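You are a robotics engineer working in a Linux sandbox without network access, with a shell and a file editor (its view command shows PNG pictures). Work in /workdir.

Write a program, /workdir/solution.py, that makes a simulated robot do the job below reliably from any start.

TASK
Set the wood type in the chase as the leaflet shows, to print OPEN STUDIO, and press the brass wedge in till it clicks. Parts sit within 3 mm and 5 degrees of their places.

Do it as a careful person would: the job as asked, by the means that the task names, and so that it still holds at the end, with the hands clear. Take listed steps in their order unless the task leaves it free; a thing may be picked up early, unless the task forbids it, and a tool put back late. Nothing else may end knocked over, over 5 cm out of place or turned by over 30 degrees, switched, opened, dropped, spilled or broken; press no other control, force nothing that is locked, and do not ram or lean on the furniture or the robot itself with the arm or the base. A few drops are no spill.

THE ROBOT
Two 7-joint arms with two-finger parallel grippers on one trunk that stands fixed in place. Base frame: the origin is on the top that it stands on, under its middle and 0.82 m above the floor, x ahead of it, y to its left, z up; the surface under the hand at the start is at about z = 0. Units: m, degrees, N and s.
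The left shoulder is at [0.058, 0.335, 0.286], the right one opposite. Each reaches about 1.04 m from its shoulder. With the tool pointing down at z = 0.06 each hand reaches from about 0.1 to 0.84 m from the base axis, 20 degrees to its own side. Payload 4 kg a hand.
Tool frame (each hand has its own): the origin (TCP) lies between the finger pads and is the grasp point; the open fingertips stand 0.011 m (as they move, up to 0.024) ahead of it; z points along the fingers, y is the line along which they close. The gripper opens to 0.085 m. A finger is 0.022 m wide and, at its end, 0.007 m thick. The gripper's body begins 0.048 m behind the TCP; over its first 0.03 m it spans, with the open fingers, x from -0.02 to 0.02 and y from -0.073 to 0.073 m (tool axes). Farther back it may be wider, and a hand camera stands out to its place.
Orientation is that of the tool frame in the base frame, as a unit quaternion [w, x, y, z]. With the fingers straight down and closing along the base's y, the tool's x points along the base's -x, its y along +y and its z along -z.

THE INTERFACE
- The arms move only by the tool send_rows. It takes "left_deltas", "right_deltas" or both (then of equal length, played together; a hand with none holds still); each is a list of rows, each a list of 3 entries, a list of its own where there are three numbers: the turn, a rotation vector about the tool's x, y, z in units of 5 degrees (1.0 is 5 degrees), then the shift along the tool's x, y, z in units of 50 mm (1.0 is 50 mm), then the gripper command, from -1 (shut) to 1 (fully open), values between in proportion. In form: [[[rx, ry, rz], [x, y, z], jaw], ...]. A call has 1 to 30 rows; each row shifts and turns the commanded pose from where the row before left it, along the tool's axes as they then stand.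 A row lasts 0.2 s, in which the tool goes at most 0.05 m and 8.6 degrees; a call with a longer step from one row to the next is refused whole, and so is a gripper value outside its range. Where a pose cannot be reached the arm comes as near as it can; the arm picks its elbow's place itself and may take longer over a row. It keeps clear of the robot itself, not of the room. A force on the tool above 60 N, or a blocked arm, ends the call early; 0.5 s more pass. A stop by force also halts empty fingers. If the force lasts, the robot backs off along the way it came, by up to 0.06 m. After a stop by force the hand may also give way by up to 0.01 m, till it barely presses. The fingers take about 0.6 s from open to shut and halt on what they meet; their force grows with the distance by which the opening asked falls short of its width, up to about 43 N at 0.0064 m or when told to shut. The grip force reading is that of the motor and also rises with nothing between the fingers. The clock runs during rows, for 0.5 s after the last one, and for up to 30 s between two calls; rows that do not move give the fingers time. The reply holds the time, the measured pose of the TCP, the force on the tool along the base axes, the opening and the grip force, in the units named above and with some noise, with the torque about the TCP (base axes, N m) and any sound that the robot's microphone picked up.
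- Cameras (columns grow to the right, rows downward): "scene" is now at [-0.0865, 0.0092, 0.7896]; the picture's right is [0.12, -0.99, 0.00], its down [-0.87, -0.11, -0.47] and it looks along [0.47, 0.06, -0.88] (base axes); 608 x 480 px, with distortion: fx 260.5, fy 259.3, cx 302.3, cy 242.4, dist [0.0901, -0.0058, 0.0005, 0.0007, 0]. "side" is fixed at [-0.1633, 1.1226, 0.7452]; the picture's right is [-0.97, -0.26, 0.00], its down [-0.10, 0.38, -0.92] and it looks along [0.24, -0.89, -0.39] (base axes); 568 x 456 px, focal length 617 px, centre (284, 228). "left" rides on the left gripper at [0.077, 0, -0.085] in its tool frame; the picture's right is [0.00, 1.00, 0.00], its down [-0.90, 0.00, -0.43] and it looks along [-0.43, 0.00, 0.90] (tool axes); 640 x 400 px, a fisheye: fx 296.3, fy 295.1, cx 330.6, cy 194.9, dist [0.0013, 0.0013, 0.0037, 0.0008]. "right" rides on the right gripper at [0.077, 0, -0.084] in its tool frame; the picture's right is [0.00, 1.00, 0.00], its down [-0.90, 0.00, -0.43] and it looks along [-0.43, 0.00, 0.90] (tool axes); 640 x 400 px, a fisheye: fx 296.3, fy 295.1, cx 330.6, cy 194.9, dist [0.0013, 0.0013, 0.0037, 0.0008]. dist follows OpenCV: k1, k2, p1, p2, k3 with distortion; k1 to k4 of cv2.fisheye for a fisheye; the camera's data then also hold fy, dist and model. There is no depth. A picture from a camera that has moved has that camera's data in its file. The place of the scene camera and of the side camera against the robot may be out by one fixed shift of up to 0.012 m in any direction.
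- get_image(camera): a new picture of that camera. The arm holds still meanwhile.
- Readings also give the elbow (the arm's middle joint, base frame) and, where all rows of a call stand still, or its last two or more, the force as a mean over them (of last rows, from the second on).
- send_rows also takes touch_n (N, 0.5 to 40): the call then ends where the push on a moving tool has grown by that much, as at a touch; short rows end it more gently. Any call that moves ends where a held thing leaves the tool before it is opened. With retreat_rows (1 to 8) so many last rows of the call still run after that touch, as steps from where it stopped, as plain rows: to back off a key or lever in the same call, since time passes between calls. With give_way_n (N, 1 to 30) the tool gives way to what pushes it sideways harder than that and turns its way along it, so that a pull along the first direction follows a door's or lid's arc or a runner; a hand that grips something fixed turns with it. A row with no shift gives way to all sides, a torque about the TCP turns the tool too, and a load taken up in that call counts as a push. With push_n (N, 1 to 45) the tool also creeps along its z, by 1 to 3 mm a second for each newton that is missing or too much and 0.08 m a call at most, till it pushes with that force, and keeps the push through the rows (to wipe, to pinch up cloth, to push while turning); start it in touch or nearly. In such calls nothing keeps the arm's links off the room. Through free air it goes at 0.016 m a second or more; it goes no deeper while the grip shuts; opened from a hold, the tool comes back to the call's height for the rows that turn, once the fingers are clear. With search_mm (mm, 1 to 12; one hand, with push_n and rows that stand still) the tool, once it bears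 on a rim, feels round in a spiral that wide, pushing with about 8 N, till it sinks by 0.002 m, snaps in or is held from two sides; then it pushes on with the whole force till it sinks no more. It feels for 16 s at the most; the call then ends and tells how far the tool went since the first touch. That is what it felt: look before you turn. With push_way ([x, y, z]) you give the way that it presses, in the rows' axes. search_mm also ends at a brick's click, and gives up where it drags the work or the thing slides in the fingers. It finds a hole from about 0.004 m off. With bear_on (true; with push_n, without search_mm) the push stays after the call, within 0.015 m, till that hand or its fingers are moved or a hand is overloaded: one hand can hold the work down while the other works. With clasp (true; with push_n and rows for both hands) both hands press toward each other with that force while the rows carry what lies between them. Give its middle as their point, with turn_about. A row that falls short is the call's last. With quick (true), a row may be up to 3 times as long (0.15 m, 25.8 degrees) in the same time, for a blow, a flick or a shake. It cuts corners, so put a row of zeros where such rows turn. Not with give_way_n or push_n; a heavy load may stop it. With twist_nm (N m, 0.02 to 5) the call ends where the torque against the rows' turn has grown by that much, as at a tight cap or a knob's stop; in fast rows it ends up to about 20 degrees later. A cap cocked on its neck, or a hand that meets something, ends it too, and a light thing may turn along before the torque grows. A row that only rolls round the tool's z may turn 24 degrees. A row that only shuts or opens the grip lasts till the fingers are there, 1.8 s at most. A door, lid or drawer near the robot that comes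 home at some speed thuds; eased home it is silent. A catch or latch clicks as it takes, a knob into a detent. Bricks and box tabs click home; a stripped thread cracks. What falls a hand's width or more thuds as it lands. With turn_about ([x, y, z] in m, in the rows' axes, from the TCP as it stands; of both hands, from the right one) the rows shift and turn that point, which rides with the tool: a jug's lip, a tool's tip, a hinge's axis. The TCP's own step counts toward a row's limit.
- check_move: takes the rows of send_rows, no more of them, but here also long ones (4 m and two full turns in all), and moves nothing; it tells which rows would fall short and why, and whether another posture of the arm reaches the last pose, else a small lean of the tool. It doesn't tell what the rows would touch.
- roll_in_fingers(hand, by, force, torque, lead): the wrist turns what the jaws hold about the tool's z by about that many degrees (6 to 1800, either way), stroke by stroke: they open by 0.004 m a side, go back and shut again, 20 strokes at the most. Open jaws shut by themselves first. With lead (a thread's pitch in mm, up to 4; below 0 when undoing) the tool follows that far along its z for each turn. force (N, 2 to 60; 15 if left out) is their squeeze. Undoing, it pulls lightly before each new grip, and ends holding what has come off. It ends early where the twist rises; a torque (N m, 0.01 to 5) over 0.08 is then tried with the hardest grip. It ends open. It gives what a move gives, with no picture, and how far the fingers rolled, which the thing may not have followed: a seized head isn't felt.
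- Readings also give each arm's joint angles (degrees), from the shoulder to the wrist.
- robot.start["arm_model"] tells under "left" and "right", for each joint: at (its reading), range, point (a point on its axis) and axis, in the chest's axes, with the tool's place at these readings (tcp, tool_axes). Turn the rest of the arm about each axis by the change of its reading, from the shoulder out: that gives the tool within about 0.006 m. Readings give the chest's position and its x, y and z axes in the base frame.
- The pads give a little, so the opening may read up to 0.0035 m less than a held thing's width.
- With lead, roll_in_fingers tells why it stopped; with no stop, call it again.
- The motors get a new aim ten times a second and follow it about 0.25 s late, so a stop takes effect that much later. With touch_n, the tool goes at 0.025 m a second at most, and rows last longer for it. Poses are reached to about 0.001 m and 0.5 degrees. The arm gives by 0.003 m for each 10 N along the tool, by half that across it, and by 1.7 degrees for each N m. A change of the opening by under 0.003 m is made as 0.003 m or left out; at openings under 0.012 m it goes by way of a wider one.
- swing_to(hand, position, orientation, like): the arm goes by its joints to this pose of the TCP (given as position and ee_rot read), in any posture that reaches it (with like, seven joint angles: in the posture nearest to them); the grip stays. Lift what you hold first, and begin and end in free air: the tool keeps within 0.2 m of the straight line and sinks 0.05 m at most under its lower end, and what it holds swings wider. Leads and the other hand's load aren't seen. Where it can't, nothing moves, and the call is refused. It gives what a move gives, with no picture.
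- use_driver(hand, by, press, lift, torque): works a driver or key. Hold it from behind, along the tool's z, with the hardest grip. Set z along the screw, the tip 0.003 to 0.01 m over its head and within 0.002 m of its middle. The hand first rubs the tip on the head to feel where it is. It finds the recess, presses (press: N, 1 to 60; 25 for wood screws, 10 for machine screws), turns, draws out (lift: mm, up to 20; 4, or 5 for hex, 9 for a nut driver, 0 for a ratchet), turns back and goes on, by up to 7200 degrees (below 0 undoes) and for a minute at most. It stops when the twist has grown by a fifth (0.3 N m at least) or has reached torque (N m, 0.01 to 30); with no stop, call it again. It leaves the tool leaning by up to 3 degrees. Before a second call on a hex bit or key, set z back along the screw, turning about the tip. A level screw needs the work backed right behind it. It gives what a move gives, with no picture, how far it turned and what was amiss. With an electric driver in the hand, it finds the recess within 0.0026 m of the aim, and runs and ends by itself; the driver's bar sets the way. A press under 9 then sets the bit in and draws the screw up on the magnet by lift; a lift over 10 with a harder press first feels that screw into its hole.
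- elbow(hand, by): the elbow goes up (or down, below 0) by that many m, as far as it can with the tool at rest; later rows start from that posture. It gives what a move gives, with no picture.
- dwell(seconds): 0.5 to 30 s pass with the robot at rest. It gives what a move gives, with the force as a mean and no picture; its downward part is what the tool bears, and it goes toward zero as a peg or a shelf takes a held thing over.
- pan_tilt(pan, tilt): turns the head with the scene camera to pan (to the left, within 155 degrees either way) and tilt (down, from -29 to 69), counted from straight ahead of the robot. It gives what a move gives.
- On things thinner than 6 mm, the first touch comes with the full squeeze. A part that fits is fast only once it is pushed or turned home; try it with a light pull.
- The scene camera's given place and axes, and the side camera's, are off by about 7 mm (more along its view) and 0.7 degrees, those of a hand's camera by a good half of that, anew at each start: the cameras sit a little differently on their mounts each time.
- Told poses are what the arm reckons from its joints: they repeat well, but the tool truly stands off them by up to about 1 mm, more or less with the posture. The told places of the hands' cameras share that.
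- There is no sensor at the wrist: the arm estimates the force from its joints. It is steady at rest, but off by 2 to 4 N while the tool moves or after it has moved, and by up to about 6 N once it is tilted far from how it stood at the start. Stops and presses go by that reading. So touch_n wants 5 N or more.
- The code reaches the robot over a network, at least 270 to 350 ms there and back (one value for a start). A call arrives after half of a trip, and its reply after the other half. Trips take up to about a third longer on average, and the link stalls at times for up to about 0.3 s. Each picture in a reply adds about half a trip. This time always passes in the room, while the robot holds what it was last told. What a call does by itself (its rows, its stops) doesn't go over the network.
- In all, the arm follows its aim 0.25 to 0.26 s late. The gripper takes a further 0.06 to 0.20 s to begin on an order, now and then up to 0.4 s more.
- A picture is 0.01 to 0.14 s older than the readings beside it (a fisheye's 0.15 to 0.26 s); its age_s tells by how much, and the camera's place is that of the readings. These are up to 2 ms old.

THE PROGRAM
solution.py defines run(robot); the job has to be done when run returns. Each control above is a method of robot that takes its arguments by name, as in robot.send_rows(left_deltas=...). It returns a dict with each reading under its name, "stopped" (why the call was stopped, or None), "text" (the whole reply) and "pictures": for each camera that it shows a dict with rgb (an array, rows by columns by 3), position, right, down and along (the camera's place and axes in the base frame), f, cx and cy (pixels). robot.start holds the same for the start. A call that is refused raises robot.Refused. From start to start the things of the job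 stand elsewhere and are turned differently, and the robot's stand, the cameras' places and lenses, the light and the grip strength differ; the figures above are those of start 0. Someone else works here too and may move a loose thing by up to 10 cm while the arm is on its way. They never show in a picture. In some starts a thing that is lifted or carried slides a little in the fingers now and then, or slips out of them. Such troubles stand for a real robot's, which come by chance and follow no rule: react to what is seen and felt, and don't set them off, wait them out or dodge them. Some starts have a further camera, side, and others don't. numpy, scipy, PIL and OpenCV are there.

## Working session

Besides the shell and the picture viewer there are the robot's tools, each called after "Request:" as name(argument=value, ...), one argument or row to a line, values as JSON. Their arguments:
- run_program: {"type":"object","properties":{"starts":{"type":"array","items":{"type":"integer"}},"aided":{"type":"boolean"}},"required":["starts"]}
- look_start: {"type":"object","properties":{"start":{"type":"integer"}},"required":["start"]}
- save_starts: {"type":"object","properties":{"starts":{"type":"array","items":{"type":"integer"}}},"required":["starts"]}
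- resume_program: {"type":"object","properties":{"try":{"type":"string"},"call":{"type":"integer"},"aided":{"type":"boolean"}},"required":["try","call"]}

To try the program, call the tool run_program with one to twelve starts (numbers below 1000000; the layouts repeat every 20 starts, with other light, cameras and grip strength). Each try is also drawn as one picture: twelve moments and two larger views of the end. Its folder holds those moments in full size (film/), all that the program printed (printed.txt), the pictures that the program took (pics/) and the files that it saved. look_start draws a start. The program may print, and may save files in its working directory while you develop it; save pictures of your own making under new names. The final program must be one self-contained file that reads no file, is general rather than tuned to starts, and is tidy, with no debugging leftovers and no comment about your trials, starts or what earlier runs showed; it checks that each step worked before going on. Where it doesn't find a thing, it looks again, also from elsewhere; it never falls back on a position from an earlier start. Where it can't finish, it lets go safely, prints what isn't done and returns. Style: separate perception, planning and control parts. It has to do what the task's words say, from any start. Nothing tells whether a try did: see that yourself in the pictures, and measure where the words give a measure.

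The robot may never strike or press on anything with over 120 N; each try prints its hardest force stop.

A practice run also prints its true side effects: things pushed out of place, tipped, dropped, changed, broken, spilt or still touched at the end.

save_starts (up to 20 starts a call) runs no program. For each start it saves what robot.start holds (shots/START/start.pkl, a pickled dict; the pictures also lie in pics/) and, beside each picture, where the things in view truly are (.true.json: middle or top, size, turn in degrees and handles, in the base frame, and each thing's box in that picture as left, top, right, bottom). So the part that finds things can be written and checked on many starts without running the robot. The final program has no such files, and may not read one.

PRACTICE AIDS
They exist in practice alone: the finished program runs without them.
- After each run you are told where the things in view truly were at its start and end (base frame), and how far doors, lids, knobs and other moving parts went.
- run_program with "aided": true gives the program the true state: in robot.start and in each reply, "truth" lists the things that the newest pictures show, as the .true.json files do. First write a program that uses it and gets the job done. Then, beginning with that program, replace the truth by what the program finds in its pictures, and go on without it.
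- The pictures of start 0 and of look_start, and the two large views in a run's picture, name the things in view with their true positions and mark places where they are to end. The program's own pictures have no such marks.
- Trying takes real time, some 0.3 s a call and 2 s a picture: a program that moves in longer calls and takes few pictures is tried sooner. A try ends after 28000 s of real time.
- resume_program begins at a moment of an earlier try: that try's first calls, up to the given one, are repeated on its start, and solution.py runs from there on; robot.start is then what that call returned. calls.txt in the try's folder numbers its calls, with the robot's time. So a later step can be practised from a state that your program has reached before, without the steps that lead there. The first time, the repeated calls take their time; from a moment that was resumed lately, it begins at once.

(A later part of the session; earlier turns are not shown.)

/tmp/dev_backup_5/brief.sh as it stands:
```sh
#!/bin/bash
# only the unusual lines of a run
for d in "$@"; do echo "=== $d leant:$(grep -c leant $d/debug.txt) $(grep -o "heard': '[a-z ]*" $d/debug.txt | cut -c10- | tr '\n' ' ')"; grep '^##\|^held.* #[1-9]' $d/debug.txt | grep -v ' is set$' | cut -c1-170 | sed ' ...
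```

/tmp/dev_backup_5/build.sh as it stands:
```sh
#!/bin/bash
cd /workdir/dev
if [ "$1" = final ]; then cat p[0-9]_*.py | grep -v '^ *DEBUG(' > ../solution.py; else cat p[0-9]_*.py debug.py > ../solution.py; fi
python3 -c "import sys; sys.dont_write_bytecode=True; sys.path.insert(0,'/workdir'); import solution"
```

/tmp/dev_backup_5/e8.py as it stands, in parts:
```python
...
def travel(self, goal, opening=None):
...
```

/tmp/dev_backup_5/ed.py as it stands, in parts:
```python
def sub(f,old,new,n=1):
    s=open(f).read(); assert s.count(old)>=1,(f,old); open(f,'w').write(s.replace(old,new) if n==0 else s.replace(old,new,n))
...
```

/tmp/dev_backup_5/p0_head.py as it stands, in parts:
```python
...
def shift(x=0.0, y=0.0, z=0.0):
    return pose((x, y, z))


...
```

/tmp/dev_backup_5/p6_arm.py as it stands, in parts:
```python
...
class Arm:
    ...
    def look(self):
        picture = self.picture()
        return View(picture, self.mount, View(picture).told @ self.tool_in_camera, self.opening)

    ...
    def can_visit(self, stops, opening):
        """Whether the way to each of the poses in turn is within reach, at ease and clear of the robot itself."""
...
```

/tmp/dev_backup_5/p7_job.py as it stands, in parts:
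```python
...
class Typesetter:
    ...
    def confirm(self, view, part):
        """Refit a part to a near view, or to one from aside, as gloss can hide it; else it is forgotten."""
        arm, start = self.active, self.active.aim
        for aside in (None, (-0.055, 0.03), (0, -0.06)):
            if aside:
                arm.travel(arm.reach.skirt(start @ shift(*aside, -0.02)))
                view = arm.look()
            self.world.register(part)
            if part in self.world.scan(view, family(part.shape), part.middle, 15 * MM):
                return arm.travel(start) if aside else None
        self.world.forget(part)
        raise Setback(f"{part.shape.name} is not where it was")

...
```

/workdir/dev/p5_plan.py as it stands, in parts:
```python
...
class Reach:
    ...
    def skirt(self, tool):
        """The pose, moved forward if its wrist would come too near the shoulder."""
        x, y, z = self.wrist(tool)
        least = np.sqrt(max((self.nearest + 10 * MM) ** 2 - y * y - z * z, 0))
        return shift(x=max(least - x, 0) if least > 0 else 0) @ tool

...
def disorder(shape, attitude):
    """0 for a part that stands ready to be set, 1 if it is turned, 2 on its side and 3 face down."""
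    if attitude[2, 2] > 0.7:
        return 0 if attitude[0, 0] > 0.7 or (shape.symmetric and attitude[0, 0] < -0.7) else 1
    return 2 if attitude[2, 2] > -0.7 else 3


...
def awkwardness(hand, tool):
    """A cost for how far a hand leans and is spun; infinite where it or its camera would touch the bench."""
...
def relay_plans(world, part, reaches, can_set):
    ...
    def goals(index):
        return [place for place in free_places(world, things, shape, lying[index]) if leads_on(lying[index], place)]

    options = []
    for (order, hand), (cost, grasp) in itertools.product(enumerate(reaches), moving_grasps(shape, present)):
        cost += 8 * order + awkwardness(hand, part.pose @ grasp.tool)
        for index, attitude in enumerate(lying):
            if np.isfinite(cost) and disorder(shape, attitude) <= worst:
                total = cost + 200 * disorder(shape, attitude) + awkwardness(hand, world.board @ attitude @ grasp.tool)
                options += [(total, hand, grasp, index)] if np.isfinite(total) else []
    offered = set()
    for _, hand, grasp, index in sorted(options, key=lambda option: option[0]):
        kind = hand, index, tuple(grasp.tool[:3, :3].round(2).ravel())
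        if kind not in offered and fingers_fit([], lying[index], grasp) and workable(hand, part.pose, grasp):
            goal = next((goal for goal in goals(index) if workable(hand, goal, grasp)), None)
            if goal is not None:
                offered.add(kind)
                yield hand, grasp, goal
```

Request:
run_program(
  starts=[41,42,43,44,45,46,47,48,49,50],
  aided=false,
)

```text
start 41: the program ran to its end; ended at 816 s after 488 calls; force stops 0; side effects: none; picture: runs/029_start41/film.png
truly, at the start (base frame, m): type chase middle [0.292, 0.147, 0.034], turned -89.0 degrees; letter o block middle [0.288, 0.367, 0.038], turned -89.0 degrees; letter p block middle [0.358, 0.498, 0.038], turned -89.0 degrees; letter e block middle [0.217, 0.301, 0.038], turned -89.0 degrees; letter n block middle [0.287, 0.432, 0.038], turned -89.0 degrees; letter s block middle [0.214, 0.496, 0.038], turned -89.0 degrees; letter t block middle [0.361, 0.303, 0.038], turned -89.0 degrees; letter u block middle [0.359, 0.433, 0.038], turned -89.0 degrees; letter d block middle [0.215, 0.431, 0.038], turned -89.0 degrees; letter i block middle [0.289, 0.302, 0.038], turned -89.0 degrees; letter o block middle [0.216, 0.366, 0.038], turned -89.0 degrees; end spacer middle [0.365, -0.027, 0.036], turned -89.0 degrees; spacing strip middle [0.291, -0.113, 0.036], turned -89.0 degrees; locking wedge middle [0.226, -0.114, 0.037], turned -89.0 degrees; medium bottle pump middle [0.66, 0.535, 0.163], slid to -0.0 (shut 0.0, open 0.014); filbert brush middle [0.648, 0.403, 0.144], turned 126.0 degrees
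truly, at the end (base frame, m): type chase middle [0.292, 0.147, 0.034], turned -89.0 degrees; letter o block middle [0.332, 0.08, 0.042], turned -89.0 degrees; letter p block middle [0.331, 0.11, 0.042], turned -89.0 degrees; letter e block middle [0.331, 0.14, 0.042], turned -89.0 degrees; letter n block middle [0.33, 0.17, 0.042], turned -89.0 degrees; letter s block middle [0.276, 0.079, 0.042], turned -89.0 degrees; letter t block middle [0.275, 0.109, 0.042], turned -89.0 degrees; letter u block middle [0.274, 0.139, 0.042], turned -89.0 degrees; letter d block middle [0.274, 0.169, 0.042], turned -89.0 degrees; letter i block middle [0.273, 0.191, 0.042], turned -89.0 degrees; letter o block middle [0.273, 0.213, 0.042], turned -90.0 degrees; end spacer middle [0.33, 0.208, 0.04], turned -89.0 degrees; spacing strip middle [0.303, 0.147, 0.04], turned -89.0 degrees; locking wedge middle [0.243, 0.146, 0.042], turned -89.0 degrees; tube cap middle [0.238, 0.571, 0.021], turned 91.0 degrees; paint tube middle [0.238, 0.642, 0.011], turned 91.0 degrees
truly, parts that move: medium bottle pump slides from 0 (shut) to 14 (open) mm: -0 at the start, -0 to -0 on the way, -0 at the end
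moving O to a better place
another try: O is not where it was
O is set
P is set
E is set
N is set
spacer is set
strip is set
moving S to a better place
S is set
T is set
U is set
moving D to a better place
D is set
I is set
moving O to a better place
O is set
OPEN STUDIO is set and the wedge has clicked home

start 42: the program ran to its end; ended at 853 s after 499 calls; force stops 0; side effects: none; picture: runs/029_start42/film.png
truly, at the start (base frame, m): type chase middle [0.281, 0.081, 0.034], turned -88.0 degrees; letter o block middle [0.273, 0.301, 0.038], turned -88.0 degrees; letter p block middle [0.34, 0.434, 0.038], turned -88.0 degrees; letter e block middle [0.204, 0.234, 0.038], turned -88.0 degrees; letter n block middle [0.271, 0.366, 0.038], turned -88.0 degrees; letter s block middle [0.197, 0.428, 0.038], turned -88.0 degrees; letter t block middle [0.348, 0.239, 0.038], turned -88.0 degrees; letter u block middle [0.343, 0.369, 0.038], turned -88.0 degrees; letter d block middle [0.199, 0.363, 0.038], turned -88.0 degrees; letter i block middle [0.276, 0.236, 0.038], turned -88.0 degrees; letter o block middle [0.201, 0.298, 0.038], turned -88.0 degrees; end spacer middle [0.358, -0.091, 0.036], turned -88.0 degrees; spacing strip middle [0.286, -0.179, 0.036], turned -88.0 degrees; locking wedge middle [0.221, -0.181, 0.037], turned -88.0 degrees; filbert brush middle [0.648, 0.353, 0.144], turned 126.0 degrees; medium bottle pump middle [0.66, 0.485, 0.163], slid to -0.0 (shut 0.0, open 0.014)
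truly, at the end (base frame, m): type chase middle [0.281, 0.081, 0.034], turned -88.0 degrees; letter o block middle [0.323, 0.015, 0.042], turned -88.0 degrees; letter p block middle [0.322, 0.045, 0.042], turned -88.0 degrees; letter e block middle [0.321, 0.075, 0.042], turned -88.0 degrees; letter n block middle [0.32, 0.105, 0.042], turned -88.0 degrees; letter s block middle [0.267, 0.013, 0.042], turned -88.0 degrees; letter t block middle [0.266, 0.043, 0.042], turned -88.0 degrees; letter u block middle [0.265, 0.072, 0.042], turned -88.0 degrees; letter d block middle [0.264, 0.102, 0.042], turned -88.0 degrees; letter i block middle [0.263, 0.124, 0.042], turned -88.0 degrees; letter o block middle [0.262, 0.148, 0.042], turned -88.0 degrees; end spacer middle [0.318, 0.142, 0.04], turned -88.0 degrees; spacing strip middle [0.292, 0.081, 0.04], turned -88.0 degrees; locking wedge middle [0.233, 0.079, 0.042], turned -88.0 degrees; paint tube middle [0.238, 0.592, 0.011], turned 91.0 degrees; tube cap middle [0.238, 0.521, 0.021], turned 91.0 degrees
truly, parts that move: medium bottle pump slides from 0 (shut) to 14 (open) mm: -0 at the start, -0 to -0 on the way, -0 at the end
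O is set
another try: P met something on its way into the chase
P is set
E is set
moving N to a better place
N is set
spacer is set
strip is set
moving S to a better place
S is set
T is set
U is set
moving D to a better place
D is set
I is set
O is set
OPEN STUDIO is set and the wedge has clicked home

start 43: the program ran to its end; ended at 748 s after 440 calls; force stops 0; side effects: none; picture: runs/029_start43/film.png
truly, at the start (base frame, m): type chase middle [0.298, -0.072, 0.034], turned -87.0 degrees; letter o block middle [0.288, 0.148, 0.038], turned -87.0 degrees; letter p block middle [0.354, 0.281, 0.038], turned -87.0 degrees; letter e block middle [0.219, 0.08, 0.038], turned -87.0 degrees; letter n block middle [0.285, 0.213, 0.038], turned -87.0 degrees; letter s block middle [0.211, 0.275, 0.038], turned -87.0 degrees; letter t block middle [0.363, 0.086, 0.038], turned -87.0 degrees; letter u block middle [0.357, 0.216, 0.038], turned -87.0 degrees; letter d block middle [0.213, 0.21, 0.038], turned -87.0 degrees; letter i block middle [0.291, 0.083, 0.038], turned -87.0 degrees; letter o block middle [0.216, 0.145, 0.038], turned -87.0 degrees; end spacer middle [0.376, -0.243, 0.036], turned -87.0 degrees; spacing strip middle [0.304, -0.332, 0.036], turned -87.0 degrees; locking wedge middle [0.239, -0.334, 0.037], turned -87.0 degrees; type setting leaflet middle [0.542, -0.21, 0.143], turned -85.0 degrees; letter l block middle [0.36, 0.151, 0.038], turned -87.0 degrees
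truly, at the end (base frame, m): type chase middle [0.298, -0.072, 0.034], turned -87.0 degrees; letter o block middle [0.34, -0.138, 0.042], turned -87.0 degrees; letter p block middle [0.339, -0.108, 0.042], turned -87.0 degrees; letter e block middle [0.337, -0.078, 0.042], turned -87.0 degrees; letter n block middle [0.336, -0.048, 0.042], turned -87.0 degrees; letter s block middle [0.284, -0.141, 0.042], turned -87.0 degrees; letter t block middle [0.283, -0.111, 0.042], turned -87.0 degrees; letter u block middle [0.281, -0.081, 0.042], turned -87.0 degrees; letter d block middle [0.28, -0.051, 0.042], turned -87.0 degrees; letter i block middle [0.279, -0.029, 0.042], turned -87.0 degrees; letter o block middle [0.278, -0.005, 0.042], turned -88.0 degrees; end spacer middle [0.334, -0.011, 0.04], turned -87.0 degrees; spacing strip middle [0.309, -0.071, 0.04], turned -87.0 degrees; locking wedge middle [0.249, -0.074, 0.042], turned -87.0 degrees; sponge middle [0.273, -0.525, 0.018]; paint tube middle [0.238, 0.442, 0.011], turned 91.0 degrees
O is set
another try: P met something on its way into the chase
P is set
E is set
N is set
spacer is set
strip is set
S is set
T is set
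U is set
D is set
I is set
O is set
OPEN STUDIO is set and the wedge has clicked home

start 44: the program ran to its end; ended at 895 s after 539 calls; force stops 0; side effects: none; picture: runs/029_start44/film.png
truly, at the start (base frame, m): type chase middle [0.273, 0.004, 0.034], turned -89.0 degrees; letter o block middle [0.268, 0.224, 0.038], turned -89.0 degrees; letter p block middle [0.337, 0.356, 0.038], turned -89.0 degrees; letter e block middle [0.198, 0.157, 0.038], turned -89.0 degrees; letter n block middle [0.267, 0.289, 0.038], turned -89.0 degrees; letter s block middle [0.193, 0.352, 0.038], turned -89.0 degrees; letter t block middle [0.342, 0.161, 0.038], turned -89.0 degrees; letter u block middle [0.339, 0.291, 0.038], turned -89.0 degrees; letter d block middle [0.195, 0.287, 0.038], turned -89.0 degrees; letter i block middle [0.27, 0.159, 0.038], turned -89.0 degrees; letter o block middle [0.196, 0.222, 0.038], turned -89.0 degrees; end spacer middle [0.347, -0.169, 0.036], turned -89.0 degrees; spacing strip middle [0.274, -0.256, 0.036], turned -89.0 degrees; locking wedge middle [0.209, -0.257, 0.037], turned -89.0 degrees; filbert brush middle [0.648, 0.253, 0.144], turned 126.0 degrees; type setting leaflet middle [0.487, -0.111, 0.143], turned -91.0 degrees
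truly, at the end (base frame, m): type chase middle [0.273, 0.003, 0.034], turned -89.0 degrees; letter o block middle [0.314, -0.063, 0.042], turned -89.0 degrees; letter p block middle [0.313, -0.033, 0.042], turned -89.0 degrees; letter e block middle [0.312, -0.003, 0.042], turned -89.0 degrees; letter n block middle [0.312, 0.027, 0.042], turned -89.0 degrees; letter s block middle [0.258, -0.065, 0.042], turned -89.0 degrees; letter t block middle [0.257, -0.035, 0.042], turned -89.0 degrees; letter u block middle [0.256, -0.005, 0.042], turned -89.0 degrees; letter d block middle [0.256, 0.025, 0.042], turned -89.0 degrees; letter i block middle [0.255, 0.047, 0.042], turned -88.0 degrees; letter o block middle [0.254, 0.07, 0.042], turned -88.0 degrees; end spacer middle [0.311, 0.064, 0.04], turned -89.0 degrees; spacing strip middle [0.284, 0.003, 0.04], turned -89.0 degrees; locking wedge middle [0.225, 0.002, 0.042], turned -89.0 degrees; paint tube middle [0.238, 0.492, 0.011], turned 91.0 degrees; sponge middle [0.273, -0.475, 0.018]
O is set
P is set
E is set
N is set
spacer is set
strip is set
S is set
T is set
U is set
D is set
I is set
another try: the right arm stopped on its way: it fell short
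O is set
OPEN STUDIO is set and the wedge has clicked home

start 45: the program ran to its end; ended at 823 s after 498 calls; force stops 0; side effects: none; picture: runs/029_start45/film.png
truly, at the start (base frame, m): type chase middle [0.28, 0.088, 0.034], turned -92.0 degrees; letter o block middle [0.287, 0.308, 0.038], turned -92.0 degrees; letter p block middle [0.363, 0.435, 0.038], turned -92.0 degrees; letter e block middle [0.213, 0.245, 0.038], turned -92.0 degrees; letter n block middle [0.289, 0.373, 0.038], turned -92.0 degrees; letter s block middle [0.219, 0.44, 0.038], turned -92.0 degrees; letter t block middle [0.357, 0.24, 0.038], turned -92.0 degrees; letter u block middle [0.361, 0.37, 0.038], turned -92.0 degrees; letter d block middle [0.217, 0.375, 0.038], turned -92.0 degrees; letter i block middle [0.285, 0.243, 0.038], turned -92.0 degrees; letter o block middle [0.215, 0.31, 0.038], turned -92.0 degrees; end spacer middle [0.344, -0.089, 0.036], turned -92.0 degrees; spacing strip middle [0.266, -0.172, 0.036], turned -92.0 degrees; locking wedge middle [0.201, -0.17, 0.037], turned -92.0 degrees; type setting leaflet middle [0.534, -0.006, 0.143], turned -91.0 degrees; medium bottle pump middle [0.66, 0.485, 0.163], slid to -0.0 (shut 0.0, open 0.014)
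truly, at the end (base frame, m): type chase middle [0.28, 0.088, 0.034], turned -92.0 degrees; letter o block middle [0.317, 0.018, 0.042], turned -92.0 degrees; letter p block middle [0.318, 0.048, 0.042], turned -92.0 degrees; letter e block middle [0.319, 0.079, 0.042], turned -92.0 degrees; letter n block middle [0.32, 0.109, 0.042], turned -92.0 degrees; letter s block middle [0.261, 0.02, 0.042], turned -92.0 degrees; letter t block middle [0.262, 0.05, 0.042], turned -92.0 degrees; letter u block middle [0.263, 0.08, 0.042], turned -92.0 degrees; letter d block middle [0.264, 0.11, 0.042], turned -92.0 degrees; letter i block middle [0.265, 0.133, 0.042], turned -92.0 degrees; letter o block middle [0.265, 0.155, 0.042], turned -92.0 degrees; end spacer middle [0.321, 0.146, 0.04], turned -92.0 degrees; spacing strip middle [0.291, 0.087, 0.04], turned -92.0 degrees; locking wedge middle [0.231, 0.089, 0.042], turned -92.0 degrees; paint tube middle [0.238, 0.592, 0.011], turned 91.0 degrees; tube cap middle [0.238, 0.521, 0.021], turned 91.0 degrees
truly, parts that move: medium bottle pump slides from 0 (shut) to 14 (open) mm: -0 at the start, -0 to -0 on the way, -0 at the end; hair dryer power switch turns from 0 (shut) to 50 (open) degrees: -0 at the start, -0 to -0 on the way, -0 at the end
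O is set
P is set
E is set
moving N to a better place
N is set
spacer is set
strip is set
moving S to a better place
S is set
T is set
U is set
moving D to a better place
D is set
I is set
O is set
OPEN STUDIO is set and the wedge has clicked home

start 46: the program ran to its end; ended at 706 s after 443 calls; force stops 0; side effects: none; picture: runs/029_start46/film.png
truly, at the start (base frame, m): type chase middle [0.292, -0.002, 0.034], turned -88.0 degrees; letter o block middle [0.285, 0.218, 0.038], turned -88.0 degrees; letter p block middle [0.352, 0.35, 0.038], turned -88.0 degrees; letter e block middle [0.215, 0.15, 0.038], turned -88.0 degrees; letter n block middle [0.282, 0.283, 0.038], turned -88.0 degrees; letter s block middle [0.208, 0.345, 0.038], turned -88.0 degrees; letter t block middle [0.359, 0.155, 0.038], turned -88.0 degrees; letter u block middle [0.354, 0.285, 0.038], turned -88.0 degrees; letter d block middle [0.21, 0.28, 0.038], turned -88.0 degrees; letter i block middle [0.287, 0.153, 0.038], turned -88.0 degrees; letter o block middle [0.213, 0.215, 0.038], turned -88.0 degrees; end spacer middle [0.368, -0.174, 0.036], turned -88.0 degrees; spacing strip middle [0.296, -0.262, 0.036], turned -88.0 degrees; locking wedge middle [0.231, -0.264, 0.037], turned -88.0 degrees; filbert brush middle [0.648, 0.253, 0.144], turned 126.0 degrees; medium bottle pump middle [0.66, 0.385, 0.163], slid to -0.0 (shut 0.0, open 0.014)
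truly, at the end (base frame, m): type chase middle [0.292, -0.002, 0.034], turned -88.0 degrees; letter o block middle [0.334, -0.069, 0.042], turned -88.0 degrees; letter p block middle [0.333, -0.039, 0.042], turned -88.0 degrees; letter e block middle [0.332, -0.009, 0.042], turned -88.0 degrees; letter n block middle [0.331, 0.021, 0.042], turned -88.0 degrees; letter s block middle [0.278, -0.071, 0.042], turned -88.0 degrees; letter t block middle [0.277, -0.041, 0.042], turned -88.0 degrees; letter u block middle [0.276, -0.011, 0.042], turned -88.0 degrees; letter d block middle [0.274, 0.019, 0.042], turned -88.0 degrees; letter i block middle [0.274, 0.041, 0.042], turned -87.0 degrees; letter o block middle [0.273, 0.064, 0.042], turned -88.0 degrees; end spacer middle [0.329, 0.058, 0.04], turned -88.0 degrees; spacing strip middle [0.303, -0.002, 0.04], turned -88.0 degrees; locking wedge middle [0.244, -0.004, 0.042], turned -88.0 degrees; paint tube middle [0.238, 0.492, 0.011], turned 91.0 degrees; sponge middle [0.273, -0.475, 0.018]
truly, parts that move: medium bottle pump slides from 0 (shut) to 14 (open) mm: -0 at the start, -0 to -0 on the way, -0 at the end
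O is set
P is set
E is set
N is set
spacer is set
strip is set
S is set
T is set
U is set
D is set
I is set
O is set
OPEN STUDIO is set and the wedge has clicked home

start 47: the program ran to its end; ended at 928 s after 528 calls; force stops 0; side effects: none; picture: runs/029_start47/film.png
truly, at the start (base frame, m): type chase middle [0.27, 0.052, 0.034], turned -90.0 degrees; letter o block middle [0.27, 0.272, 0.038], turned -90.0 degrees; letter p block middle [0.342, 0.402, 0.038], turned -90.0 degrees; letter e block middle [0.198, 0.207, 0.038], turned -90.0 degrees; letter n block middle [0.27, 0.337, 0.038], turned -90.0 degrees; letter s block middle [0.198, 0.402, 0.038], turned -90.0 degrees; letter t block middle [0.342, 0.207, 0.038], turned -90.0 degrees; letter u block middle [0.342, 0.337, 0.038], turned -90.0 degrees; letter d block middle [0.198, 0.337, 0.038], turned -90.0 degrees; letter i block middle [0.27, 0.207, 0.038], turned -90.0 degrees; letter o block middle [0.198, 0.272, 0.038], turned -90.0 degrees; end spacer middle [0.34, -0.123, 0.036], turned -90.0 degrees; spacing strip middle [0.265, -0.208, 0.036], turned -90.0 degrees; locking wedge middle [0.2, -0.208, 0.037], turned -90.0 degrees; filbert brush middle [0.598, 0.303, 0.144], turned 126.0 degrees; type setting leaflet middle [0.482, -0.133, 0.143], turned -94.0 degrees
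truly, at the end (base frame, m): type chase middle [0.27, 0.051, 0.034], turned -90.0 degrees; letter o block middle [0.309, -0.016, 0.042], turned -90.0 degrees; letter p block middle [0.309, 0.014, 0.042], turned -90.0 degrees; letter e block middle [0.309, 0.044, 0.042], turned -90.0 degrees; letter n block middle [0.309, 0.074, 0.042], turned -90.0 degrees; letter s block middle [0.253, -0.016, 0.042], turned -90.0 degrees; letter t block middle [0.253, 0.014, 0.042], turned -90.0 degrees; letter u block middle [0.253, 0.044, 0.042], turned -90.0 degrees; letter d block middle [0.253, 0.074, 0.042], turned -90.0 degrees; letter i block middle [0.253, 0.096, 0.042], turned -90.0 degrees; letter o block middle [0.253, 0.118, 0.042], turned -90.0 degrees; end spacer middle [0.309, 0.111, 0.04], turned -90.0 degrees; spacing strip middle [0.281, 0.051, 0.04], turned -90.0 degrees; locking wedge middle [0.222, 0.051, 0.042], turned -90.0 degrees; paint tube middle [0.188, 0.542, 0.011], turned 91.0 degrees; paint tube middle [0.236, 0.542, 0.011], turned 91.0 degrees
truly, parts that move: hair dryer power switch turns from 0 (shut) to 50 (open) degrees: -0 at the start, -0 to -0 on the way, -0 at the end
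another try: O is not where it was
O is set
P is set
E is set
N is set
spacer is set
strip is set
moving S to a better place
S is set
T is set
U is set
D is set
I is set
O is set
OPEN STUDIO is set and the wedge has clicked home

start 48: the program ran to its end; ended at 851 s after 497 calls; force stops 0; side effects: none; picture: runs/029_start48/film.png
truly, at the start (base frame, m): type chase middle [0.255, 0.131, 0.034], turned -92.0 degrees; letter o block middle [0.264, 0.351, 0.038], turned -92.0 degrees; letter p block middle [0.34, 0.478, 0.038], turned -92.0 degrees; letter e block middle [0.189, 0.289, 0.038], turned -92.0 degrees; letter n block middle [0.266, 0.416, 0.038], turned -92.0 degrees; letter s block middle [0.197, 0.484, 0.038], turned -92.0 degrees; letter t block middle [0.333, 0.283, 0.038], turned -92.0 degrees; letter u block middle [0.338, 0.413, 0.038], turned -92.0 degrees; letter d block middle [0.194, 0.419, 0.038], turned -92.0 degrees; letter i block middle [0.261, 0.286, 0.038], turned -92.0 degrees; letter o block middle [0.192, 0.354, 0.038], turned -92.0 degrees; end spacer middle [0.319, -0.046, 0.036], turned -92.0 degrees; spacing strip middle [0.24, -0.128, 0.036], turned -92.0 degrees; locking wedge middle [0.176, -0.126, 0.037], turned -92.0 degrees; medium bottle pump middle [0.61, 0.535, 0.163], slid to -0.0 (shut 0.0, open 0.014); type setting leaflet middle [0.488, 0.039, 0.143], turned -94.0 degrees
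truly, at the end (base frame, m): type chase middle [0.255, 0.131, 0.034], turned -92.0 degrees; letter o block middle [0.292, 0.061, 0.042], turned -92.0 degrees; letter p block middle [0.293, 0.091, 0.042], turned -92.0 degrees; letter e block middle [0.294, 0.121, 0.042], turned -92.0 degrees; letter n block middle [0.295, 0.151, 0.042], turned -92.0 degrees; letter s block middle [0.235, 0.064, 0.042], turned -92.0 degrees; letter t block middle [0.236, 0.094, 0.042], turned -92.0 degrees; letter u block middle [0.237, 0.124, 0.042], turned -92.0 degrees; letter d block middle [0.239, 0.153, 0.042], turned -92.0 degrees; letter i block middle [0.24, 0.175, 0.042], turned -92.0 degrees; letter o block middle [0.24, 0.198, 0.042], turned -92.0 degrees; end spacer middle [0.296, 0.189, 0.04], turned -92.0 degrees; spacing strip middle [0.266, 0.13, 0.04], turned -92.0 degrees; locking wedge middle [0.207, 0.133, 0.042], turned -92.0 degrees; tube cap middle [0.188, 0.571, 0.021], turned 91.0 degrees; tube cap middle [0.236, 0.571, 0.021], turned 91.0 degrees
truly, parts that move: medium bottle pump slides from 0 (shut) to 14 (open) mm: -0 at the start, -0 to -0 on the way, -0 at the end; hair dryer power switch turns from 0 (shut) to 50 (open) degrees: -0 at the start, -0 to -0 on the way, -0 at the end
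moving O to a better place
O is set
P is set
E is set
moving N to a better place
N is set
spacer is set
strip is set
moving S to a better place
S is set
T is set
U is set
moving D to a better place
D is set
I is set
O is set
OPEN STUDIO is set and the wedge has clicked home

start 49: the program ran to its end; ended at 859 s after 511 calls; force stops 0; side effects: none; picture: runs/029_start49/film.png
truly, at the start (base frame, m): type chase middle [0.252, 0.097, 0.034], turned -92.0 degrees; letter o block middle [0.259, 0.317, 0.038], turned -92.0 degrees; letter p block middle [0.336, 0.444, 0.038], turned -92.0 degrees; letter e block middle [0.185, 0.254, 0.038], turned -92.0 degrees; letter n block middle [0.261, 0.382, 0.038], turned -92.0 degrees; letter s block middle [0.192, 0.449, 0.038], turned -92.0 degrees; letter t block middle [0.329, 0.249, 0.038], turned -92.0 degrees; letter u block middle [0.333, 0.379, 0.038], turned -92.0 degrees; letter d block middle [0.189, 0.384, 0.038], turned -92.0 degrees; letter i block middle [0.257, 0.252, 0.038], turned -92.0 degrees; letter o block middle [0.187, 0.319, 0.038], turned -92.0 degrees; end spacer middle [0.316, -0.08, 0.036], turned -92.0 degrees; spacing strip middle [0.238, -0.163, 0.036], turned -92.0 degrees; locking wedge middle [0.173, -0.161, 0.037], turned -92.0 degrees; washing beaker middle [0.556, 0.665, 0.11], turned -90.0 degrees; medium bottle pump middle [0.61, 0.485, 0.163], slid to -0.0 (shut 0.0, open 0.014)
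truly, at the end (base frame, m): type chase middle [0.252, 0.096, 0.034], turned -92.0 degrees; letter o block middle [0.289, 0.027, 0.042], turned -92.0 degrees; letter p block middle [0.29, 0.057, 0.042], turned -92.0 degrees; letter e block middle [0.291, 0.087, 0.042], turned -92.0 degrees; letter n block middle [0.292, 0.117, 0.042], turned -92.0 degrees; letter s block middle [0.233, 0.029, 0.042], turned -92.0 degrees; letter t block middle [0.234, 0.059, 0.042], turned -92.0 degrees; letter u block middle [0.235, 0.089, 0.042], turned -92.0 degrees; letter d block middle [0.236, 0.119, 0.042], turned -92.0 degrees; letter i block middle [0.237, 0.141, 0.042], turned -92.0 degrees; letter o block middle [0.237, 0.163, 0.042], turned 88.0 degrees; end spacer middle [0.293, 0.155, 0.04], turned -92.0 degrees; spacing strip middle [0.263, 0.096, 0.04], turned -92.0 degrees; locking wedge middle [0.204, 0.098, 0.042], turned -92.0 degrees; paint tube middle [0.188, 0.592, 0.011], turned 91.0 degrees; paint tube middle [0.236, 0.592, 0.011], turned 91.0 degrees
truly, parts that move: medium bottle pump slides from 0 (shut) to 14 (open) mm: -0 at the start, -0 to -0 on the way, -0 at the end; hair dryer power switch turns from 0 (shut) to 50 (open) degrees: -0 at the start, -0 to -0 on the way, -0 at the end
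O is set
P is set
E is set
moving N to a better place
N is set
spacer is set
strip is set
moving S to a better place
S is set
T is set
U is set
moving D to a better place
D is set
I is set
moving O to a better place
O is set
OPEN STUDIO is set and the wedge has clicked home

start 50: the program ran to its end; ended at 938 s after 529 calls; force stops 0; side effects: none; picture: runs/029_start50/film.png
truly, at the start (base frame, m): type chase middle [0.297, 0.056, 0.034], turned -90.0 degrees; letter o block middle [0.296, 0.276, 0.038], turned -90.0 degrees; letter p block middle [0.367, 0.407, 0.038], turned -90.0 degrees; letter e block middle [0.224, 0.211, 0.038], turned -90.0 degrees; letter n block middle [0.296, 0.341, 0.038], turned -90.0 degrees; letter s block middle [0.223, 0.406, 0.038], turned -90.0 degrees; letter t block middle [0.368, 0.212, 0.038], turned -90.0 degrees; letter u block middle [0.368, 0.342, 0.038], turned -90.0 degrees; letter d block middle [0.224, 0.341, 0.038], turned -90.0 degrees; letter i block middle [0.296, 0.211, 0.038], turned -90.0 degrees; letter o block middle [0.224, 0.276, 0.038], turned -90.0 degrees; end spacer middle [0.368, -0.118, 0.036], turned -90.0 degrees; spacing strip middle [0.293, -0.204, 0.036], turned -90.0 degrees; locking wedge middle [0.228, -0.204, 0.037], turned -90.0 degrees; filbert brush middle [0.648, 0.303, 0.144], turned 126.0 degrees; type setting leaflet middle [0.508, -0.091, 0.143], turned -91.0 degrees
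truly, at the end (base frame, m): type chase middle [0.297, 0.056, 0.034], turned -90.0 degrees; letter o block middle [0.336, -0.011, 0.042], turned -90.0 degrees; letter p block middle [0.336, 0.019, 0.042], turned -90.0 degrees; letter e block middle [0.336, 0.049, 0.042], turned -90.0 degrees; letter n block middle [0.336, 0.079, 0.042], turned -90.0 degrees; letter s block middle [0.28, -0.012, 0.042], turned -90.0 degrees; letter t block middle [0.28, 0.018, 0.042], turned -90.0 degrees; letter u block middle [0.28, 0.048, 0.042], turned -90.0 degrees; letter d block middle [0.28, 0.078, 0.042], turned -90.0 degrees; letter i block middle [0.28, 0.101, 0.042], turned -89.0 degrees; letter o block middle [0.28, 0.124, 0.042], turned -90.0 degrees; end spacer middle [0.336, 0.117, 0.04], turned -90.0 degrees; spacing strip middle [0.308, 0.056, 0.04], turned -90.0 degrees; locking wedge middle [0.249, 0.056, 0.042], turned -90.0 degrees; paint tube middle [0.238, 0.542, 0.011], turned 91.0 degrees; paint tube middle [0.286, 0.542, 0.011], turned 91.0 degrees
O is set
P is set
E is set
moving N to a better place
N is set
spacer is set
another try: strip is not where it was
strip is set
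moving S to a better place
S is set
T is set
U is set
another try: the right arm stopped on its way: stopped in row 7 (right hand): the held thing left the tool; the commanded pose is now the measured one
D has slipped out of the fingers
moving D to a better place
D is set
I is set
O is set
OPEN STUDIO is set and the wedge has clicked home
```

```bash
cd /workdir/runs; for s in 42 43; do echo == $s; grep -B12 "met something" 029_start$s/debug.txt | grep -v "^hit\|^refit" | cut -c1-215; done; echo == 44; grep -B7 -A3 "fell short" 029_start44/debug.txt | grep -v "^hit\|^refit" | cut -c1-200; echo == 49; grep "^plan\|^uneasy\|moving" 029_start49/debug.txt | tail -12 | cut -c1-160
```

```text
== 42
held P [0.0, 0.1, 0.5, -0.0, 0.1, 0.0] s0.37 #0
held P [-4.1, 0.3, -1.7, -0.1, 1.8, -0.0] s0.85 #2
held P [-6.7, 0.2, -4.2, -0.1, 3.0, -0.0] s0.74 #3
held P [-4.3, 0.3, -0.2, -0.1, 7.6, -0.0] s0.62 #6
held P [-8.4, 0.2, -2.2, -0.1, 12.7, -0.0] s0.51 #8
held P [-10.3, 0.1, -5.4, -0.0, 11.8, -0.0] s0.56 #9
held P [3.8, 0.3, 0.2, -0.1, -10.8, -0.0] s0.59 #12
chase [283.4 80.9 26.3] yaw -87.73 tilt 0.0 s0.79
move 187.5 l [306.3, 47.0, 91.3] e[-0.1, 0.1, -0.5] F[0.2, -1.1, 2.4] w39.9    J[2, 62, -83, 117, 67, 70, -26] E[0.43, 0.33, 0.49]
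move 190.0 l [306.0, 47.2, 60.7] e[-0.4, 0.2, -0.6] F[0.3, -0.4, 2.3] w39.9 {'touch_n': 7}   J[3, 64, -80, 119, 72, 68, -29] E[0.44, 0.32, 0.47]
move 191.6 l [306.4, 44.2, 60.6] e[-0.3, 4.7, -0.7] F[0.2, 0.4, 1.4] w39.9 {'touch_n': 7} stopped in row 2 (left hand): the force on the tool changed by as much as was asked; the commanded pose now li  J[3, 64, -79,
move 192.6 l [306.7, 46.4, 61.9] e[0.3, -0.6, 0.6] F[0.3, -0.9, 1.3] w39.9    J[3, 64, -80, 119, 72, 68, -28] E[0.43, 0.32, 0.48]
## another try: P met something on its way into the chase
== 43
move 160.8 l [354.6, 280.2, 80.3] e[0.1, -0.1, 0.4] F[-0.2, -0.7, 2.4] w54.4    J[-40, 63, -88, 130, 70, 72, 2] E[0.34, 0.58, 0.48]
move 162.8 l [354.6, 279.7, 53.5] e[0.1, -0.6, -0.4] F[-0.8, -0.9, 2.5] w54.4 {'touch_n': 7}   J[-39, 65, -84, 132, 75, 70, -1] E[0.35, 0.58, 0.47]
move 164.8 l [354.6, 279.8, 53.9] e[0.1, -0.5, 0.0] F[-0.8, -0.9, 2.7] w39.9    J[-39, 65, -84, 132, 75, 70, -1] E[0.35, 0.58, 0.47]
move 166.4 l [354.2, 279.9, 105.0] e[-0.3, -0.4, 0.0] F[0.0, -1.0, -1.1] w39.9    J[-42, 60, -92, 128, 65, 73, 5] E[0.32, 0.58, 0.5]
move 170.0 l [321.1, -103.6, 105.9] e[0.1, -1.1, 0.9] F[-0.3, 0.9, 0.4] w39.9    J[23, 64, -76, 89, 63, 77, -18] E[0.41, 0.19, 0.48]
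held P [-0.1, 0.3, -1.9, -0.1, -0.1, 0.0] s0.74 #0
chase [297.7 -72.1 26.3] yaw -87.56 tilt 0.0 s0.80
move 172.1 l [321.7, -103.2, 91.4] e[0.8, 0.2, 0.5] F[0.6, -0.7, 2.4] w39.9    J[23, 65, -74, 90, 64, 76, -19] E[0.41, 0.19, 0.47]
move 174.6 l [321.2, -103.4, 63.6] e[0.3, -0.0, 3.2] F[-0.1, -0.2, 7.4] w39.9 {'touch_n': 7}   J[24, 66, -72, 91, 66, 73, -20] E[0.42, 0.18, 0.46]
move 175.9 l [322.1, -109.8, 63.4] e[0.9, 0.4, 3.0] F[0.7, 2.0, 7.3] w39.9 {'touch_n': 7}   J[25, 67, -72, 90, 66, 74, -20] E[0.41, 0.18, 0.45]
move 176.9 l [321.9, -109.9, 63.5] e[0.8, -0.2, 5.0] F[0.9, 0.9, 8.2] w39.9 {'touch_n': 7}   J[25, 67, -72, 90, 66, 74, -20] E[0.41, 0.18, 0.46]
move 178.0 l [321.8, -110.0, 63.5] e[0.6, 0.2, 3.1] F[1.2, 0.7, 6.6] w39.9    J[25, 67, -72, 90, 66, 74, -20] E[0.41, 0.18, 0.45]
## another try: P met something on its way into the chase
== 44
inspect I [-44.8 -16.9 0.1] yaw 0.60 tilt 0.0
## I is set
check right every row is in reach
move 740.6 r [195.0, 222.6, 104.9] e[-0.8, 0.7, -0.1] F[0.3, 0.1, 0.2] w64.0    J[54, 54, -46, 75, 40, 67, -13] E[0.27, -0.06, 0.53]
move 743.0 r [226.4, 166.9, 125.5] e[0.9, -0.5, 0.5] F[1.1, -0.6, 0.5] w64.0    J[46, 48, -48, 84, 38, 64, -10] E[0.28, -0.11, 0.57]
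move 745.3 r [140.4, 219.6, 123.8] e[5.1, -2.5, -1.1] F[1.4, -0.5, 0.7] w64.0    J[58, 52, -47, 77, 38, 68, -19] E[0.24, -0.06, 0.55]
move 746.7 r [140.4, 219.5, 124.8] e[5.1, -2.6, -0.1] F[1.4, -0.4, 0.6] w64.0    J[58, 52, -47, 77, 38, 68, -18] E[0.24, -0.06, 0.55]
## another try: the right arm stopped on its way: it fell short
move 747.8 r [140.2, 219.6, 126.7] e[-0.2, 0.1, -0.3] F[1.8, -0.5, 0.5] w64.0    J[58, 51, -47, 77, 38, 68, -18] E[0.24, -0.06, 0.55]
move 753.2 r [254.3, -325.4, 214.7] e[0.9, 0.2, 0.6] F[0.6, 0.5, 0.7] w84.8    J[-76, 40, -118, 132, 36, 73, 30] E[0.11, -0.59, 0.61]
move 755.7 r [254.2, -325.3, 214.4] e[0.8, 0.3, 0.3] F[0.1, 0.6, 0.8] w84.8 elbow 0.076   J[-105, 18, -119, 132, 18, 58, 65] E[0.01, -0.44, 0.69]
== 49
plan right 5.0874713255331505 [10. -0.] [10.  0.] 0 [249. -48.  26.]
## moving N to a better place
plan left 10.012521366636951 [20. -0.] [20.  0.] 0 [249. -48.  26.]
## moving S to a better place
plan right 5.038902313944656 [10.  0.] [10.  0.] 0 [249. -48.  26.]
## moving D to a better place
plan right 0.13601531368943445 [0. 0.] [-0.  0.] 0 [249. -48.  26.]
plan right 6.1764548747940315 [-0.  0.] [-0.  0.] 0 [249. -48.  26.]
plan right 6.1764548747940315 [-0.  0.] [-0.  0.] 0 [249. -48.  26.]
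plan right 12.477094011498393 [-0. -0.] [-0.  0.] 0 [249. -48.  26.]
plan right 6.435375264923869 [ 0. -0.] [-0.  0.] 0 [249. -48.  26.]
## moving O to a better place
```

```bash
cd /workdir/dev; python3 - <<'E'
from ed import *
sub('p5_plan.py','''                total = cost + 200 * disorder(shape, attitude) + awkwardness(hand, world.board @ attitude @ grasp.tool)
''','''                total = (cost + 200 * disorder(shape, attitude) + 60 * (attitude[0, 0] < 0 and not part.fallen)
                         + awkwardness(hand, world.board @ attitude @ grasp.tool))
''')
sub('p7_job.py','''            if aside:
                arm.travel(arm.reach.skirt(start @ shift(*aside, -0.02)))
                view = arm.look()
''','''            if aside:
                stance = arm.reach.skirt(start @ shift(*aside, -0.02))
                if not arm.can_visit([stance, start], arm.asked_opening):
                    continue
                arm.travel(stance)
                view = arm.look()
''')
E
./build.sh; cat e8.py; cd ../runs; ../dev/brief.sh 029_start50 029_start41 | cut -c1-900; grep -c "" 029_start4*/calls.txt | head -3
```

```text
# ---- development harness: injected drops
_job, _rng, _left = [None], [None], [5]
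_init, _travel = Typesetter.__init__, Arm.travel
def init(self, robot):
    _init(self, robot); _job[0] = self
    _rng[0] = np.random.default_rng(int(robot.start["pictures"]["scene"]["rgb"].astype(int).sum()))
def travel(self, goal, opening=None):
    job, rng = _job[0], _rng[0]
    if job.load and not job.load.part.fallen and _left[0] and rng.random() < DROP_P and job.load.part.shape.name in DROP_NAMES:
        _left[0] -= 1
        way = next(self.reach.routes(self.aim, goal))
        at = way[int(len(way) * rng.uniform(0.1, 0.999))]
        lean = rng.choice([0, 0, 20, 40, 50]) * DEG
        if not self.can_visit([at @ turn(y=lean)], 0) or job.load.part.shape.size[0] > 0.06: lean = 0
        _travel(self, at @ turn(y=lean))
        self.move([], opening=job.load.grasp.width + 0.008, rest=3)
        self.set_opening(0.0)
        DEBUG("## INJECT", job.load.part.shape.name, round(lean / DEG))
        raise Setback("injected drop")
    return _travel(self, goal, opening)
Typesetter.__init__, Arm.travel = init, travel
DROP_P, DROP_NAMES = 0.4, list(SHAPES)
=== 029_start50 leant:0 snap 
## moving N to a better place|## another try: strip is not where it was|## moving S to a better place|## another try: the right arm stopped on its way: stopped in row 7 (right hand): the held thing left the tool; the commanded pose is now the measured one|## D has slipped out of the fingers|## moving D to a better place|## OPEN STUDIO is set and the wedge has clicked home|
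=== 029_start41 leant:0 snap 
## moving O to a better place|## another try: O is not where it was|## moving S to a better place|## moving D to a better place|## moving O to a better place|## OPEN STUDIO is set and the wedge has clicked home|
029_start41/calls.txt:488
029_start42/calls.txt:499
029_start43/calls.txt:440
```

View /workdir/runs/029_start50/film.png

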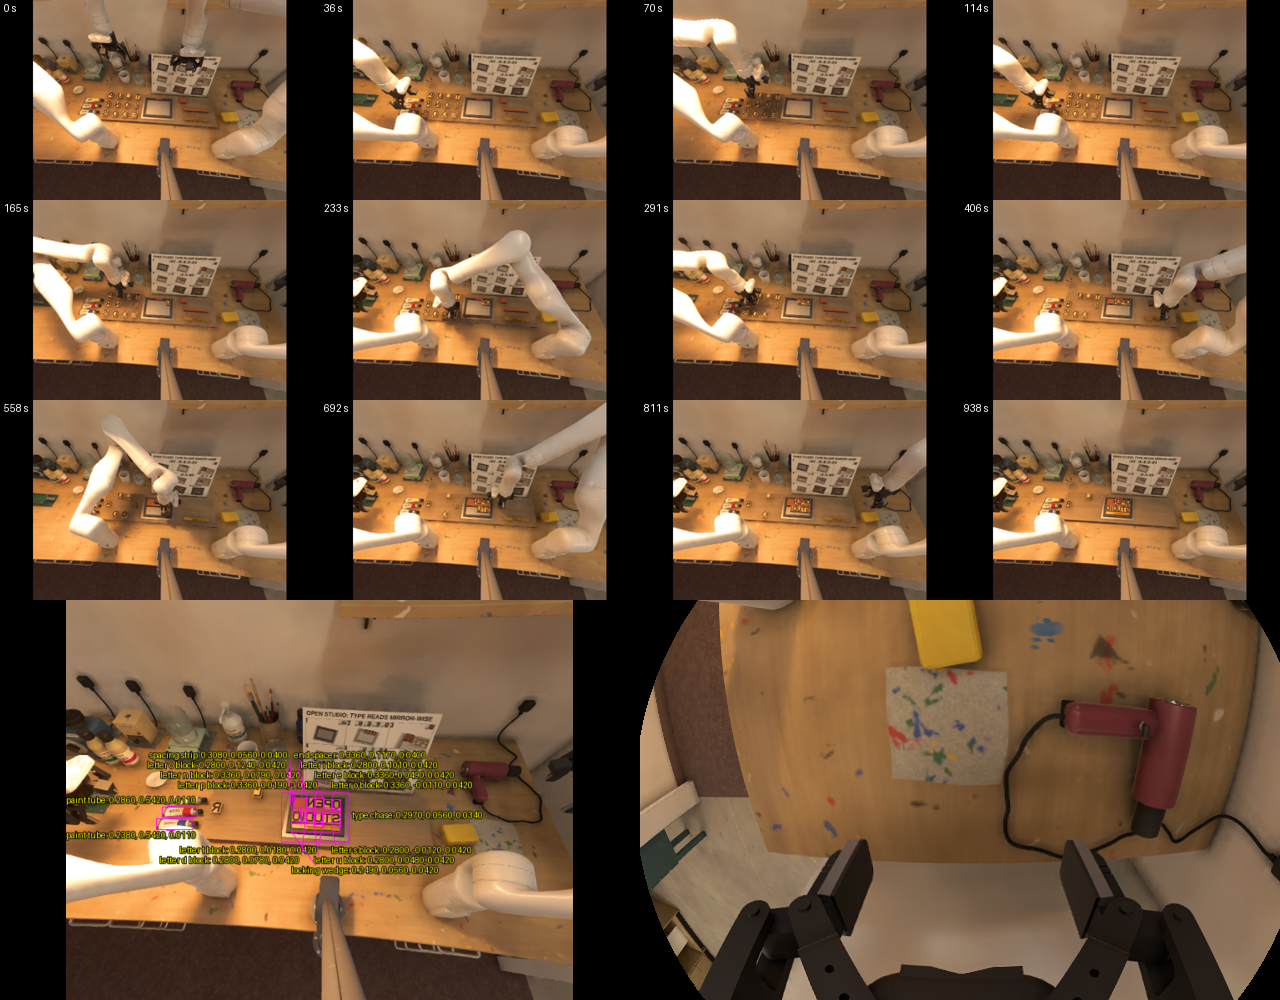

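```bash
cd /workdir/dev; sed -i 's/\[0, 0, 20, 40, 50\]/[0, 0, 0, 20, 35]/' e8.py; cat p[0-9]_*.py debug.py e8.py > ../solution.py; python3 -c "import sys; sys.dont_write_bytecode=True; sys.path.insert(0,'/workdir'); import solution"
```

```text
(no output)
```

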